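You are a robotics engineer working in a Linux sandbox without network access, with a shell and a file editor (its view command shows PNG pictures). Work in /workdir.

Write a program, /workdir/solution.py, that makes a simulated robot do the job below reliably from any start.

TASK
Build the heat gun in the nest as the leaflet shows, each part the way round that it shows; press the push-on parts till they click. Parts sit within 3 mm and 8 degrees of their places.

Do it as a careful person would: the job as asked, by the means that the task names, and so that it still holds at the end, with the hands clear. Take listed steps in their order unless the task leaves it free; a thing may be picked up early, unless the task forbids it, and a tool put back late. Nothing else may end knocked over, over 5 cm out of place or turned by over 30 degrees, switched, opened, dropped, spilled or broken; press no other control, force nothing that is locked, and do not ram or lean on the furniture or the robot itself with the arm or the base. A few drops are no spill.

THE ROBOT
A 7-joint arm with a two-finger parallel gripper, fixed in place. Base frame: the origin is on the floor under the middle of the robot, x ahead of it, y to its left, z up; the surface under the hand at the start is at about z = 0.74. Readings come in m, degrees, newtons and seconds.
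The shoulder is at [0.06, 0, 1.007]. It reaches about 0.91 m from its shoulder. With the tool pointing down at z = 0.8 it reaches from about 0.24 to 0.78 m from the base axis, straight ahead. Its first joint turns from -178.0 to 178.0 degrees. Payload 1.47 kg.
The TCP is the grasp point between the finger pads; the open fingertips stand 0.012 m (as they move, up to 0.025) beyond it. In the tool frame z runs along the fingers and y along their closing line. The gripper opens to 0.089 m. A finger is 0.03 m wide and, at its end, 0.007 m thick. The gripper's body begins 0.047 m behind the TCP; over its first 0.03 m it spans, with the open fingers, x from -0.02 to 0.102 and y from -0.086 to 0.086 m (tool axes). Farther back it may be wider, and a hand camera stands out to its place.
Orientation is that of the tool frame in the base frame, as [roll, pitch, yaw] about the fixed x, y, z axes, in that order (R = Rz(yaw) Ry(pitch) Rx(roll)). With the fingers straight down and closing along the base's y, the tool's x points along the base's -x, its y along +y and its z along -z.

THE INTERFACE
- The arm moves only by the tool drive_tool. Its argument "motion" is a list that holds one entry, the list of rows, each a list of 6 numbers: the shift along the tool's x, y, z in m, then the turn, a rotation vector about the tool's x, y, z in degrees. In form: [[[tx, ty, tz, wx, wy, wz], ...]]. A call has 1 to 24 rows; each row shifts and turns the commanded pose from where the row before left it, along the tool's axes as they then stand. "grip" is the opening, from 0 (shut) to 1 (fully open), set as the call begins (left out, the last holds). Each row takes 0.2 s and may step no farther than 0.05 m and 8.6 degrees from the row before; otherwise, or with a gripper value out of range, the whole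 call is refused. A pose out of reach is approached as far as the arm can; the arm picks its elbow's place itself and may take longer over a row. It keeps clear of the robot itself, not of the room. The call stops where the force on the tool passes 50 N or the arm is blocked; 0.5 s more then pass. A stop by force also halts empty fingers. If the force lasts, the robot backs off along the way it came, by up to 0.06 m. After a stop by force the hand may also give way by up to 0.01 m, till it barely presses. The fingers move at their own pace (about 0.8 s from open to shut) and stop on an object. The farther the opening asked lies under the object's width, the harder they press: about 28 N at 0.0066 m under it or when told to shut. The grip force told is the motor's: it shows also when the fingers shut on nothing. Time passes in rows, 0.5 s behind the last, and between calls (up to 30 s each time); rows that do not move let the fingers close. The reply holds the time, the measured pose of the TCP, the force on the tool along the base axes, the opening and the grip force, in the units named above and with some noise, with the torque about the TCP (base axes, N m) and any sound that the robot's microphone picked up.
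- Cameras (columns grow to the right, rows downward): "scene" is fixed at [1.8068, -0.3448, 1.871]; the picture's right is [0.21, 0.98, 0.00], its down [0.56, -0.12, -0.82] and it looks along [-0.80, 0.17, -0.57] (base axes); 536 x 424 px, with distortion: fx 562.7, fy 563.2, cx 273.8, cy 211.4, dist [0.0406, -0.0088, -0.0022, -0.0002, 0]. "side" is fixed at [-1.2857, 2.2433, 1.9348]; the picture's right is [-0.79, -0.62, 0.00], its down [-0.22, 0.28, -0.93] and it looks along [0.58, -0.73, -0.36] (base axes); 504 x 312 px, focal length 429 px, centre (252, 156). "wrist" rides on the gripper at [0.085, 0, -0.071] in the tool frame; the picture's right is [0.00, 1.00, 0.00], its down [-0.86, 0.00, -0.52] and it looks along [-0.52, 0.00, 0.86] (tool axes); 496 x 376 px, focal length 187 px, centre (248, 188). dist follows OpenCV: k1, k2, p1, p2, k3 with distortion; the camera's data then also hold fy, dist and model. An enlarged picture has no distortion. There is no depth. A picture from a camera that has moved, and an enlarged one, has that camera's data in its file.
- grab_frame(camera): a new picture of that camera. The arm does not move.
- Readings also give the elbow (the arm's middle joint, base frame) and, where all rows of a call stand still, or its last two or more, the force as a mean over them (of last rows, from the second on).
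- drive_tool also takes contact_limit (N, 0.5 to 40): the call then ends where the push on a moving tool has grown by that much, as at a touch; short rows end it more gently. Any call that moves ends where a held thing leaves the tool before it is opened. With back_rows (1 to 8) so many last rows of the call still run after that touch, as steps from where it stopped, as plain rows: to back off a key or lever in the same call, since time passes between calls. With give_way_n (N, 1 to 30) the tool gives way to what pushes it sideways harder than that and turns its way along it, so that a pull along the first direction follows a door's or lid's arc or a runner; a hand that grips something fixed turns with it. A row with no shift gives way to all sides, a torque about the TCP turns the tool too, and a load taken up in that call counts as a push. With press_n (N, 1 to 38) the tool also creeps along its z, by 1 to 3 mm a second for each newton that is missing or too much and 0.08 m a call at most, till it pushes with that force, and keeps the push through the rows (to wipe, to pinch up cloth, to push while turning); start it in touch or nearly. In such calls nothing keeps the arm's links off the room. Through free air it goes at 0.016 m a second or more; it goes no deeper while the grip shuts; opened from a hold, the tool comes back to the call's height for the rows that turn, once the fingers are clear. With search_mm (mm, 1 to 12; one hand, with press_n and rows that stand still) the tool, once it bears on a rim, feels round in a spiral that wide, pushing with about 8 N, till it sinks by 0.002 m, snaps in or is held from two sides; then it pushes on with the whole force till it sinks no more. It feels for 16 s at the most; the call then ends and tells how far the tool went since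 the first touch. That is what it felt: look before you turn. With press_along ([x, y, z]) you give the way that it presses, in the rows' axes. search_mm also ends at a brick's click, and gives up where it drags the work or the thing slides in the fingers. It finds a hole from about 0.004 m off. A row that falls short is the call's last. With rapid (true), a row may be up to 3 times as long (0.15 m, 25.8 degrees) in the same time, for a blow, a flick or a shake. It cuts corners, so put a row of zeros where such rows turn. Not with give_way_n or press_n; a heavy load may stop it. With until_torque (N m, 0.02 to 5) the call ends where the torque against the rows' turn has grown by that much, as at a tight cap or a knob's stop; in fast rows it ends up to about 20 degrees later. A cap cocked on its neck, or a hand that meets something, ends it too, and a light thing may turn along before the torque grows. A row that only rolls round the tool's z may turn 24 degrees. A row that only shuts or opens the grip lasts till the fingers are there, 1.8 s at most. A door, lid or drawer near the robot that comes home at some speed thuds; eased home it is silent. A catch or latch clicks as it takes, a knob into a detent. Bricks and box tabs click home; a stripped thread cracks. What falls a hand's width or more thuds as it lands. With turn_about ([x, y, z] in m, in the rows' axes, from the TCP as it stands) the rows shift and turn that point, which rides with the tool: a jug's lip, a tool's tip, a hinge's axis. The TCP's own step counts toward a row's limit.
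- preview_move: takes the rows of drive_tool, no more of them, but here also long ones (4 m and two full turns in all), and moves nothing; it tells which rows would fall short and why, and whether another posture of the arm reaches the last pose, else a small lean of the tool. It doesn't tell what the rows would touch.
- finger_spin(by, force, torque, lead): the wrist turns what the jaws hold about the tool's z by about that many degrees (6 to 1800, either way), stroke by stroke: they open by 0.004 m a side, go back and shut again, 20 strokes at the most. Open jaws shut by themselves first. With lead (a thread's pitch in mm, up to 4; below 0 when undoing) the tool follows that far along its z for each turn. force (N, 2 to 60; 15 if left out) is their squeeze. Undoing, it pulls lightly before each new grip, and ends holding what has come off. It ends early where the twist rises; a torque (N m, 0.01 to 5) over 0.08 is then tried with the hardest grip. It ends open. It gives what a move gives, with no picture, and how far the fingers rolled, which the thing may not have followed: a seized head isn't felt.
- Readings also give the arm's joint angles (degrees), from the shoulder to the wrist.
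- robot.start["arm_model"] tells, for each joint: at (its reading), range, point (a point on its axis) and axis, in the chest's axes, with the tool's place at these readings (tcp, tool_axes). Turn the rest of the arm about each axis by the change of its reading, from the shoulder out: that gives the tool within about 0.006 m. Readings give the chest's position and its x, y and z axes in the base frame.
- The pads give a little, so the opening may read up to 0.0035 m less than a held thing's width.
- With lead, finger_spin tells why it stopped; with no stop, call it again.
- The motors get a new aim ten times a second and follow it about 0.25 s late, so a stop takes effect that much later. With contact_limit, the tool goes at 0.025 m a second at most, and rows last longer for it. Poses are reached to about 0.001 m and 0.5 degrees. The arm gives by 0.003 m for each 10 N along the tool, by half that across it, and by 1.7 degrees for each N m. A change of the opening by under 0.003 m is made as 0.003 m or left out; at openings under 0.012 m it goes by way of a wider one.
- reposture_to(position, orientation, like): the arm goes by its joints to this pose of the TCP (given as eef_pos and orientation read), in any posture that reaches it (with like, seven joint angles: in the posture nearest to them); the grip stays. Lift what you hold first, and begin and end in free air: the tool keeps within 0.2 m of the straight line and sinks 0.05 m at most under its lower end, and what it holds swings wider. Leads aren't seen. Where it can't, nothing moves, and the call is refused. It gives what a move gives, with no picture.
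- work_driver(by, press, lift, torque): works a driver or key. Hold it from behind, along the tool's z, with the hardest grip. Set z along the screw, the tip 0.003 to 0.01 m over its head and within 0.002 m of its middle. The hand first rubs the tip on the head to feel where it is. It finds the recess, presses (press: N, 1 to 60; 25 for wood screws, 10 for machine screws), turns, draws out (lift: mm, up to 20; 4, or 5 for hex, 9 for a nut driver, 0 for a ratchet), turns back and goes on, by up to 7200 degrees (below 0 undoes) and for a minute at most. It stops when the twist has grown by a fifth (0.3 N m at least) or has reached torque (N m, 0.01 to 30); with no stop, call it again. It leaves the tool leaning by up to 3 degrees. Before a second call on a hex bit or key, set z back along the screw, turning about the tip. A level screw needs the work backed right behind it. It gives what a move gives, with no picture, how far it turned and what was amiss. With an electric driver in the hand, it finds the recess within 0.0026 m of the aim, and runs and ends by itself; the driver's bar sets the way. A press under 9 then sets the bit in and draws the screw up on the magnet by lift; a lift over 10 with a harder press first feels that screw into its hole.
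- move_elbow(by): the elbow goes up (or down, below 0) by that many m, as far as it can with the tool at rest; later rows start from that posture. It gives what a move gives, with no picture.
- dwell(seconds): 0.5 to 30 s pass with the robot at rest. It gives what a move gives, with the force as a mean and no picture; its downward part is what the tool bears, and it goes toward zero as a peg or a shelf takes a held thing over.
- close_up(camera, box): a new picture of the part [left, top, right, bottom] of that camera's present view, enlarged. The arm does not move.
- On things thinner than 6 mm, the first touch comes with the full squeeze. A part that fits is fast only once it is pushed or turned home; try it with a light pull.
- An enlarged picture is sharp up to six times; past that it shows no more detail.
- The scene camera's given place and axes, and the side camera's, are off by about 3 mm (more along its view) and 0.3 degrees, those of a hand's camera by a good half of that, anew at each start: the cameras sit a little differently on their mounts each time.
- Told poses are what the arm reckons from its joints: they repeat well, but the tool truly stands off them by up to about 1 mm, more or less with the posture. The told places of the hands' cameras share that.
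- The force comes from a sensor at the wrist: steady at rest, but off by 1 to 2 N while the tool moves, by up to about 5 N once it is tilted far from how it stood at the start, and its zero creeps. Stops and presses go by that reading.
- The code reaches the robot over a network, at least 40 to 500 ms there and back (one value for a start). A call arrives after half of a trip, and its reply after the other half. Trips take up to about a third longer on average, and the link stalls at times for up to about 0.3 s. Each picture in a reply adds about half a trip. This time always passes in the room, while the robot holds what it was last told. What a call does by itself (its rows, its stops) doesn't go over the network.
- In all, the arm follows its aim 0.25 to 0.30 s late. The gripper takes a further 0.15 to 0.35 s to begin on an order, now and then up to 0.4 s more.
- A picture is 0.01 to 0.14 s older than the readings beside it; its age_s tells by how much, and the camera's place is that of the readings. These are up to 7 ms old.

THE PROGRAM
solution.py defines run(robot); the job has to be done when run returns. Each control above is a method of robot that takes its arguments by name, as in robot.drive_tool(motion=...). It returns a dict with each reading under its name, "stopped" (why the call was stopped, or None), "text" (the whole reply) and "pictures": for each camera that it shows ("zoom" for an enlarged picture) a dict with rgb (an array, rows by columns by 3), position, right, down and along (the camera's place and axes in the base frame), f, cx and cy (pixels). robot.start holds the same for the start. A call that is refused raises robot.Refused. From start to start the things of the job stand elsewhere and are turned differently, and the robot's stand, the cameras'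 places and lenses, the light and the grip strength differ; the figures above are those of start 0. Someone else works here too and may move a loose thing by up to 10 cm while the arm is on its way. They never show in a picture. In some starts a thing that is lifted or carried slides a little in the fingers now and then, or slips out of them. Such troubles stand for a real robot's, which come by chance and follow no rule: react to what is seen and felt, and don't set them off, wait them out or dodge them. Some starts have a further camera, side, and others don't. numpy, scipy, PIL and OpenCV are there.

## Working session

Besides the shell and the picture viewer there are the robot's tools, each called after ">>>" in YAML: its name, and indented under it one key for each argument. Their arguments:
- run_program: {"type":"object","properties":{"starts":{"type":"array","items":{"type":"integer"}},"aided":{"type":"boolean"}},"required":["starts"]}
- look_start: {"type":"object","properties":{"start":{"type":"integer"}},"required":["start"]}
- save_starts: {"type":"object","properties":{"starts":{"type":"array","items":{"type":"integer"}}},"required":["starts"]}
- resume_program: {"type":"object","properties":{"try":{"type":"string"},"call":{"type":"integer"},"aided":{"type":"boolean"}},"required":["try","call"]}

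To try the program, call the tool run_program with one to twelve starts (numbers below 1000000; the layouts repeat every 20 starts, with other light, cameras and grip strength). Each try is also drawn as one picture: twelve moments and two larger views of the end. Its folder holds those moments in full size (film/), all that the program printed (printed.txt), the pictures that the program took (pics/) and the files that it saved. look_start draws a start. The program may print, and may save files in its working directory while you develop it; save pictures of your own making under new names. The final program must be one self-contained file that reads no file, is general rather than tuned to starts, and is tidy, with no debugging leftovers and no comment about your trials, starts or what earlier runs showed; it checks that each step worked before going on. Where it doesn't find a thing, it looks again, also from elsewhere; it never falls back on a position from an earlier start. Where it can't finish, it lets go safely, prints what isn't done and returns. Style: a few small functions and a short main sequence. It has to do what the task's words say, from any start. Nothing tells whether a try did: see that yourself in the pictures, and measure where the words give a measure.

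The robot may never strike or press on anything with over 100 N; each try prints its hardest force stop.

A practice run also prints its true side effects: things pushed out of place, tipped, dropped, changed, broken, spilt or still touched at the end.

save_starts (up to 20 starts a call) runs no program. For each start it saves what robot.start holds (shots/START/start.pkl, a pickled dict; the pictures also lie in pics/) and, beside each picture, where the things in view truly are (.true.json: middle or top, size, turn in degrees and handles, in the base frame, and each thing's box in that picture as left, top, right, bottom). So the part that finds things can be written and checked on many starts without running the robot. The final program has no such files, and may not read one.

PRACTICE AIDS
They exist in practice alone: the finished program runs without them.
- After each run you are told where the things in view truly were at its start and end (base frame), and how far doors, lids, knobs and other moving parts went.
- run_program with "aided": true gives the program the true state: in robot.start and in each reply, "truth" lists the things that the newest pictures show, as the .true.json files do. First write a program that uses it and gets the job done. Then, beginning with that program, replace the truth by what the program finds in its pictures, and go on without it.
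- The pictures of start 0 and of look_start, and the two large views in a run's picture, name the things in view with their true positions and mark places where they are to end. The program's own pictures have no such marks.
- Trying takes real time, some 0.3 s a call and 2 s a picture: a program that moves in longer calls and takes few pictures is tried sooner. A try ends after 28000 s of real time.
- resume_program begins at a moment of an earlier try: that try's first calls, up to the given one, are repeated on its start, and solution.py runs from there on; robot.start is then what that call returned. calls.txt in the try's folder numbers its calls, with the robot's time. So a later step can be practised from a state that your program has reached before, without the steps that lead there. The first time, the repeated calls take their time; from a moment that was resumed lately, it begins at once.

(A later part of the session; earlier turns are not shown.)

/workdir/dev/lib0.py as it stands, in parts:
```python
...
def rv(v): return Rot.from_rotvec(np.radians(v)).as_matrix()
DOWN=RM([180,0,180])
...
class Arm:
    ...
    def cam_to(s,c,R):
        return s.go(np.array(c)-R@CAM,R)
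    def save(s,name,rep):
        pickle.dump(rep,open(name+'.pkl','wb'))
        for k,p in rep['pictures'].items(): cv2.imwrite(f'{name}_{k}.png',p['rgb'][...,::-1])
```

>>> run_program:
  starts: [0]
  aided: true

```text
start 0: the program ran to its end; ended at 3 s after 4 calls; force stops 0; side effects: none; picture: runs/003_start0/film.png
truly, at the start (base frame, m): lower housing half middle [0.522, -0.114, 0.758], turned 105.0 degrees; air grille middle [0.54, -0.386, 0.774], turned 5.0 degrees; vane ring middle [0.543, -0.43, 0.774], turned 2.0 degrees; heater cartridge middle [0.605, -0.365, 0.772], turned -2.0 degrees; fan motor middle [0.318, -0.278, 0.767], turned 133.0 degrees; ceramic cutout middle [0.484, 0.225, 0.754], turned 78.0 degrees; trigger switch middle [0.374, 0.495, 0.754], turned -2.0 degrees; speed board middle [0.299, 0.216, 0.754], turned 143.0 degrees; block capacitor middle [0.276, 0.432, 0.754], turned -7.0 degrees; mains inlet middle [0.441, 0.203, 0.755], turned 95.0 degrees; trigger middle [0.284, 0.05, 0.751], turned 57.0 degrees; fan wheel middle [0.318, -0.189, 0.748], turned -149.0 degrees; upper housing half middle [0.538, 0.389, 0.759], turned 109.0 degrees; heat shield middle [0.536, -0.319, 0.778], turned -86.0 degrees; spot nozzle middle [0.446, -0.515, 0.755], turned -49.0 degrees; grip pad middle [0.399, -0.367, 0.745], turned -49.0 degrees
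truly, at the end (base frame, m): lower housing half middle [0.522, -0.114, 0.758], turned 105.0 degrees; air grille middle [0.54, -0.386, 0.774], turned 5.0 degrees; vane ring middle [0.543, -0.43, 0.774], turned 2.0 degrees; heater cartridge middle [0.605, -0.365, 0.772], turned -2.0 degrees; fan motor middle [0.318, -0.278, 0.767], turned 133.0 degrees; ceramic cutout middle [0.484, 0.225, 0.754], turned 78.0 degrees; trigger switch middle [0.374, 0.495, 0.754], turned -2.0 degrees; speed board middle [0.299, 0.216, 0.754], turned 143.0 degrees; block capacitor middle [0.276, 0.432, 0.754], turned -7.0 degrees; mains inlet middle [0.441, 0.203, 0.755], turned 95.0 degrees; trigger middle [0.284, 0.05, 0.751], turned 57.0 degrees; fan wheel middle [0.318, -0.189, 0.748], turned -149.0 degrees; upper housing half middle [0.538, 0.389, 0.759], turned 109.0 degrees; heat shield middle [0.536, -0.319, 0.778], turned -86.0 degrees; spot nozzle middle [0.446, -0.515, 0.755], turned -49.0 degrees; grip pad middle [0.399, -0.367, 0.745], turned -49.0 degrees
/workdir/runs/003_start0 ['.link', 'solution.py', 'printed.txt', 'pics'] 3.13.15 (main, Aug  5 2026, 12:25:43) [GCC 15.3.0] 2 True
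0.7631189823150635 time: 2.1
eef_pos: [0.5901, 0.0499, 1.0906]
orientation: [-180.0, 34.8, 180.0]
contact_force: [0.2, 0.0, -0.1]
torque: [0.01, 0.01, -0.01]
finger_gap: 0.0888
grasp_force: 0.1
joint angles: [18.6, -13.7, -11.4, 124.9, -11.6, 34.4, -165.8]
elbow: [0.0449, -0.0159, 1.3039]
joints allow a turn about the tool's z of: [360.0, -10.0]
chest position: [-0.0, 0.0, 1.007]
chest axes: [[1.0, 0.0, 0.0], [0.0, 1.0, 0.0], [0.0, 0.0, 1.0]] dict_keys([]) dict_keys(['stopped', 'text', 'time', 'eef_pos', 'orientation', 'contact_force', 'torque', 'finger_gap', 'grasp_force', 'joint angles', 'elbow', "joints allow a turn about the tool's z of", 'chest position', 'chest axes', 'truth', 'pictures'])
0.7741293907165527 taken
0.5022580623626709 2.00 times; it has an f, cx and cy of its own {'position': array([0.48  , 0.0503, 1.1009]), 'right': array([-0.    ,  1.    , -0.0021]), 'down': array([0.4074, 0.0019, 0.9133]), 'along': array([ 9.133e-01, -9.000e-04, -4.074e-01]), 'f': 374.6, 'cx': 248.0, 'cy': 276.0, 'age_s': 0.022, 'rgb': (376, 496, 3)}
0.44595956802368164 4.70 times; it has an f, cx and cy of its own {'position': array([0.48  , 0.0503, 1.101 ]), 'right': array([-0.    ,  1.    , -0.0021]), 'down': array([0.4073, 0.0019, 0.9133]), 'along': array([ 9.133e-01, -9.000e-04, -4.073e-01]), 'f': 880.4, 'cx': 285.6, 'cy': 413.6, 'age_s': 0.049, 'rgb': (376, 496, 3)}
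```

View /workdir/runs/003_start0/g0_wrist.png

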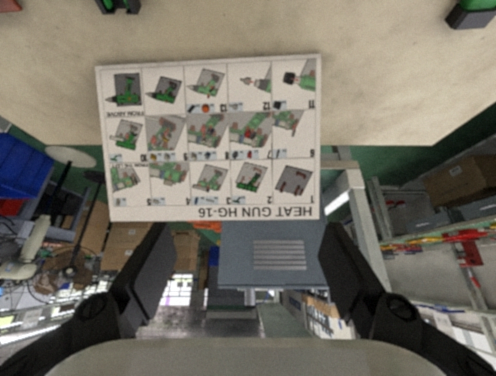

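View /workdir/runs/003_start0/z1_zoom.png

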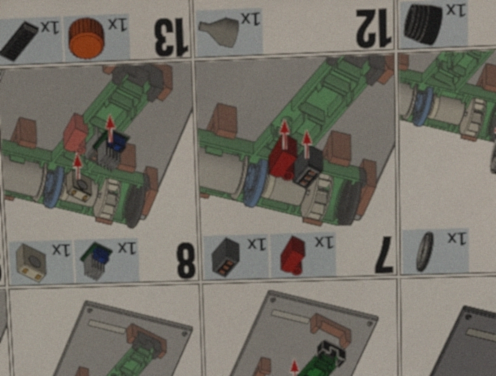

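```bash
cd /workdir; ls -R runs/003_start0; df -h .; python3 -c "
import pickle
print(pickle.load(open('runs/003_start0/z0.pkl','rb')).get('truth'))"; which gcc g++ cc clang; pip list 2>/dev/null
```

```text
runs/003_start0:
calls.txt
film
film.png
g0.pkl
g0_wrist.png
pics
printed.txt
solution.py
z0.pkl
z0_zoom.png
z1.pkl
z1_zoom.png

runs/003_start0/film:
00_0s.png
01_0s.png
02_0s.png
03_0s.png
04_0s.png
05_0s.png
06_3s.png
07_3s.png
08_3s.png
09_3s.png
10_3s.png
11_3s.png

runs/003_start0/pics:
000_scene.json
000_scene.png
000_side.json
000_side.png
000_wrist.json
000_wrist.png
002_wrist.json
002_wrist.png
003_zoom.json
003_zoom.png
004_zoom.json
004_zoom.png
Filesystem      Size  Used Avail Use% Mounted on
/dev/vda        252G  1.4G   80G   2% /
[{'name': 'lower housing half', 'centre': [0.522, -0.114, 0.758], 'size': [0.189, 0.199, 0.036], 'yaw': 105.0, 'tilt': 0, 'foot_top_z': [0.74, 0.776]}, {'name': 'air grille', 'centre': [0.54, -0.386, 0.774], 'size': [0.05, 0.05, 0.006], 'yaw': 5.0, 'tilt': 90, 'foot_top_z': [0.749, 0.799]}, {'name': 'vane ring', 'centre': [0.543, -0.43, 0.774], 'size': [0.05, 0.05, 0.008], 'yaw': 2.0, 'tilt': 90, 'foot_top_z': [0.749, 0.799]}, {'name': 'heater cartridge', 'centre': [0.605, -0.365, 0.772], 'size': [0.043, 0.043, 0.128], 'yaw': -2.0, 'tilt': 90, 'foot_top_z': [0.75, 0.793]}, {'name': 'fan motor', 'centre': [0.318, -0.278, 0.767], 'size': [0.028, 0.028, 0.055], 'yaw': 133.0, 'tilt': 0, 'foot_top_z': [0.74, 0.795]}, {'name': 'ceramic cutout', 'centre': [0.484, 0.225, 0.754], 'size': [0.024, 0.012, 0.028], 'yaw': 78.0, 'tilt': 0, 'foot_top_z': [0.74, 0.768]}, {'name': 'trigger switch', 'centre': [0.374, 0.495, 0.754], 'size': [0.016, 0.026, 0.028], 'yaw': -2.0, 'tilt': 0, 'foot_top_z': [0.74, 0.768]}, {'name': 'speed board', 'centre':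 [0.299, 0.216, 0.754], 'size': [0.026, 0.032, 0.029], 'yaw': 143.0, 'tilt': 0, 'foot_top_z': [0.74, 0.769]}, {'name': 'block capacitor', 'centre': [0.276, 0.432, 0.754], 'size': [0.026, 0.012, 0.028], 'yaw': -7.0, 'tilt': 0, 'foot_top_z': [0.74, 0.768]}, {'name': 'mains inlet', 'centre': [0.441, 0.203, 0.755], 'size': [0.024, 0.017, 0.03], 'yaw': 95.0, 'tilt': 0, 'foot_top_z': [0.74, 0.77]}, {'name': 'trigger', 'centre': [0.284, 0.05, 0.751], 'size': [0.026, 0.03, 0.023], 'yaw': 57.0, 'tilt': 0, 'foot_top_z': [0.74, 0.763]}, {'name': 'fan wheel', 'centre': [0.318, -0.189, 0.748], 'size': [0.042, 0.042, 0.016], 'yaw': -149.0, 'tilt': 0, 'foot_top_z': [0.74, 0.756]}, {'name': 'upper housing half', 'centre': [0.538, 0.389, 0.759], 'size': [0.189, 0.199, 0.037], 'yaw': 109.0, 'tilt': 0, 'foot_top_z': [0.74, 0.777]}, {'name': 'heat shield', 'centre': [0.536, -0.319, 0.778], 'size': [0.056, 0.056, 0.044], 'yaw': -86.0, 'tilt': 90, 'foot_top_z': [0.75, 0.806]}, {'name': 'spot nozzle', 'centre': [0.446, -0.515, 0.755], 'size': [0.04, 0.039, 0.054], 'yaw': -49.0, 'tilt': 110, 'foot_top_z': [0.727, 0.782]}, {'name': 'grip pad', 'centre': [0.399, -0.367, 0.745], 'size': [0.039, 0.068, 0.011], 'yaw': -49.0, 'tilt': 0, 'foot_top_z': [0.74, 0.751]}]which: no gcc in (/usr/local/sbin:/usr/local/bin:/usr/sbin:/usr/bin:/sbin:/bin)
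which: no g++ in (/usr/local/sbin:/usr/local/bin:/usr/sbin:/usr/bin:/sbin:/bin)
which: no cc in (/usr/local/sbin:/usr/local/bin:/usr/sbin:/usr/bin:/sbin:/bin)
which: no clang in (/usr/local/sbin:/usr/local/bin:/usr/sbin:/usr/bin:/sbin:/bin)
```

```bash
cd /workdir; cat > dev/e1.py <<'E'
def proj(p,X):
    d=np.array(X)-p['position']; z=d@p['along']
    return np.array([p['cx']+p['f']*(d@p['right'])/z,p['cy']+p['f']*(d@p['down'])/z])
def run(robot):
    a=Arm(robot)
    R=rv([0,-35,0])@DOWN
    a.cam_to([0.48,0.05,1.10],R)
    p=robot.grab_frame(camera='wrist')['pictures']['wrist']
    K=np.array([[187.3,0,248],[0,187.3,188],[0,0,1]])
    obj=np.array([[0.42,0.297,0],[0,0.297,0],[0,0,0],[0.42,0,0]])
    ok,r,t=cv2.solvePnP(obj,np.array([(96,66),(322,54),(318,220),(108,222)],float),K,None)
    Rc=np.array([p['right'],p['down'],p['along']]).T
    W=lambda u,v: p['position']+Rc@(cv2.Rodrigues(r)[0]@np.array([u,v,0])+t[:,0])
    n=np.cross(W(1,0)-W(0,0),W(0,1)-W(0,0)); print(n,W(0,0),W(.42,.297))
    R=rv([0,-40,0])@DOWN
    for j in range(3):
        for i in range(5):
            c=W(0.008+0.404*(i+.5)/5,0.028+0.265*(j+.5)/3)
            a.cam_to(c-0.2*n,R)
            q=robot.grab_frame(camera='wrist')['pictures']['wrist']
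            u,v=proj(q,c)
            a.save(f'p{j*5+i+1:02d}',robot.close_up(camera='wrist',box=[u-60,v-46,u+60,v+46]))
E
cat dev/lib0.py dev/e1.py > solution.py
```

```text
(no output)
```

>>> run_program:
  starts: [0]

```text
start 0: the program ran to its end; ended at 41 s after 47 calls; force stops 0; side effects: none; picture: runs/004_start0/film.png
truly, at the start (base frame, m): lower housing half middle [0.522, -0.114, 0.758], turned 105.0 degrees; air grille middle [0.54, -0.386, 0.774], turned 5.0 degrees; vane ring middle [0.543, -0.43, 0.774], turned 2.0 degrees; heater cartridge middle [0.605, -0.365, 0.772], turned -2.0 degrees; fan motor middle [0.318, -0.278, 0.767], turned 133.0 degrees; ceramic cutout middle [0.484, 0.225, 0.754], turned 78.0 degrees; trigger switch middle [0.374, 0.495, 0.754], turned -2.0 degrees; speed board middle [0.299, 0.216, 0.754], turned 143.0 degrees; block capacitor middle [0.276, 0.432, 0.754], turned -7.0 degrees; mains inlet middle [0.441, 0.203, 0.755], turned 95.0 degrees; trigger middle [0.284, 0.05, 0.751], turned 57.0 degrees; fan wheel middle [0.318, -0.189, 0.748], turned -149.0 degrees; upper housing half middle [0.538, 0.389, 0.759], turned 109.0 degrees; heat shield middle [0.536, -0.319, 0.778], turned -86.0 degrees; spot nozzle middle [0.446, -0.515, 0.755], turned -49.0 degrees; grip pad middle [0.399, -0.367, 0.745], turned -49.0 degrees
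truly, at the end (base frame, m): lower housing half middle [0.522, -0.114, 0.758], turned 105.0 degrees; air grille middle [0.54, -0.386, 0.774], turned 5.0 degrees; vane ring middle [0.543, -0.43, 0.774], turned 2.0 degrees; heater cartridge middle [0.605, -0.365, 0.772], turned -2.0 degrees; fan motor middle [0.318, -0.278, 0.767], turned 133.0 degrees; ceramic cutout middle [0.484, 0.225, 0.754], turned 78.0 degrees; trigger switch middle [0.374, 0.495, 0.754], turned -2.0 degrees; speed board middle [0.299, 0.216, 0.754], turned 143.0 degrees; block capacitor middle [0.276, 0.432, 0.754], turned -7.0 degrees; mains inlet middle [0.441, 0.203, 0.755], turned 95.0 degrees; trigger middle [0.284, 0.05, 0.751], turned 57.0 degrees; upper housing half middle [0.538, 0.389, 0.759], turned 109.0 degrees; heat shield middle [0.536, -0.319, 0.778], turned -86.0 degrees; spot nozzle middle [0.446, -0.515, 0.755], turned -49.0 degrees; grip pad middle [0.399, -0.367, 0.745], turned -49.0 degrees; leaflet middle [0.795, -0.025, 0.873], turned -87.0 degrees
[ 0.87428583  0.05788532 -0.48185727] [0.82947414 0.18429926 1.013431  ] [ 0.71176624 -0.24081706  0.74879175]
```

```bash
cd /workdir; python3 -c "
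import cv2,numpy as np
ims=[cv2.imread(f'runs/004_start0/p{i:02d}_zoom.png')[::-1,::-1] for i in range(1,16)]
ims=[np.clip(cv2.resize(i,None,fx=2,fy=2,interpolation=cv2.INTER_CUBIC)*1.4,0,255).astype('uint8') for i in ims]
ims.append(ims[0]*0)
for k in range(4): cv2.imwrite(f'v/leaf{k}.png',np.vstack([np.hstack(ims[4*k:4*k+2]),np.hstack(ims[4*k+2:4*k+4])]))
"
```

```text
(no output)
```

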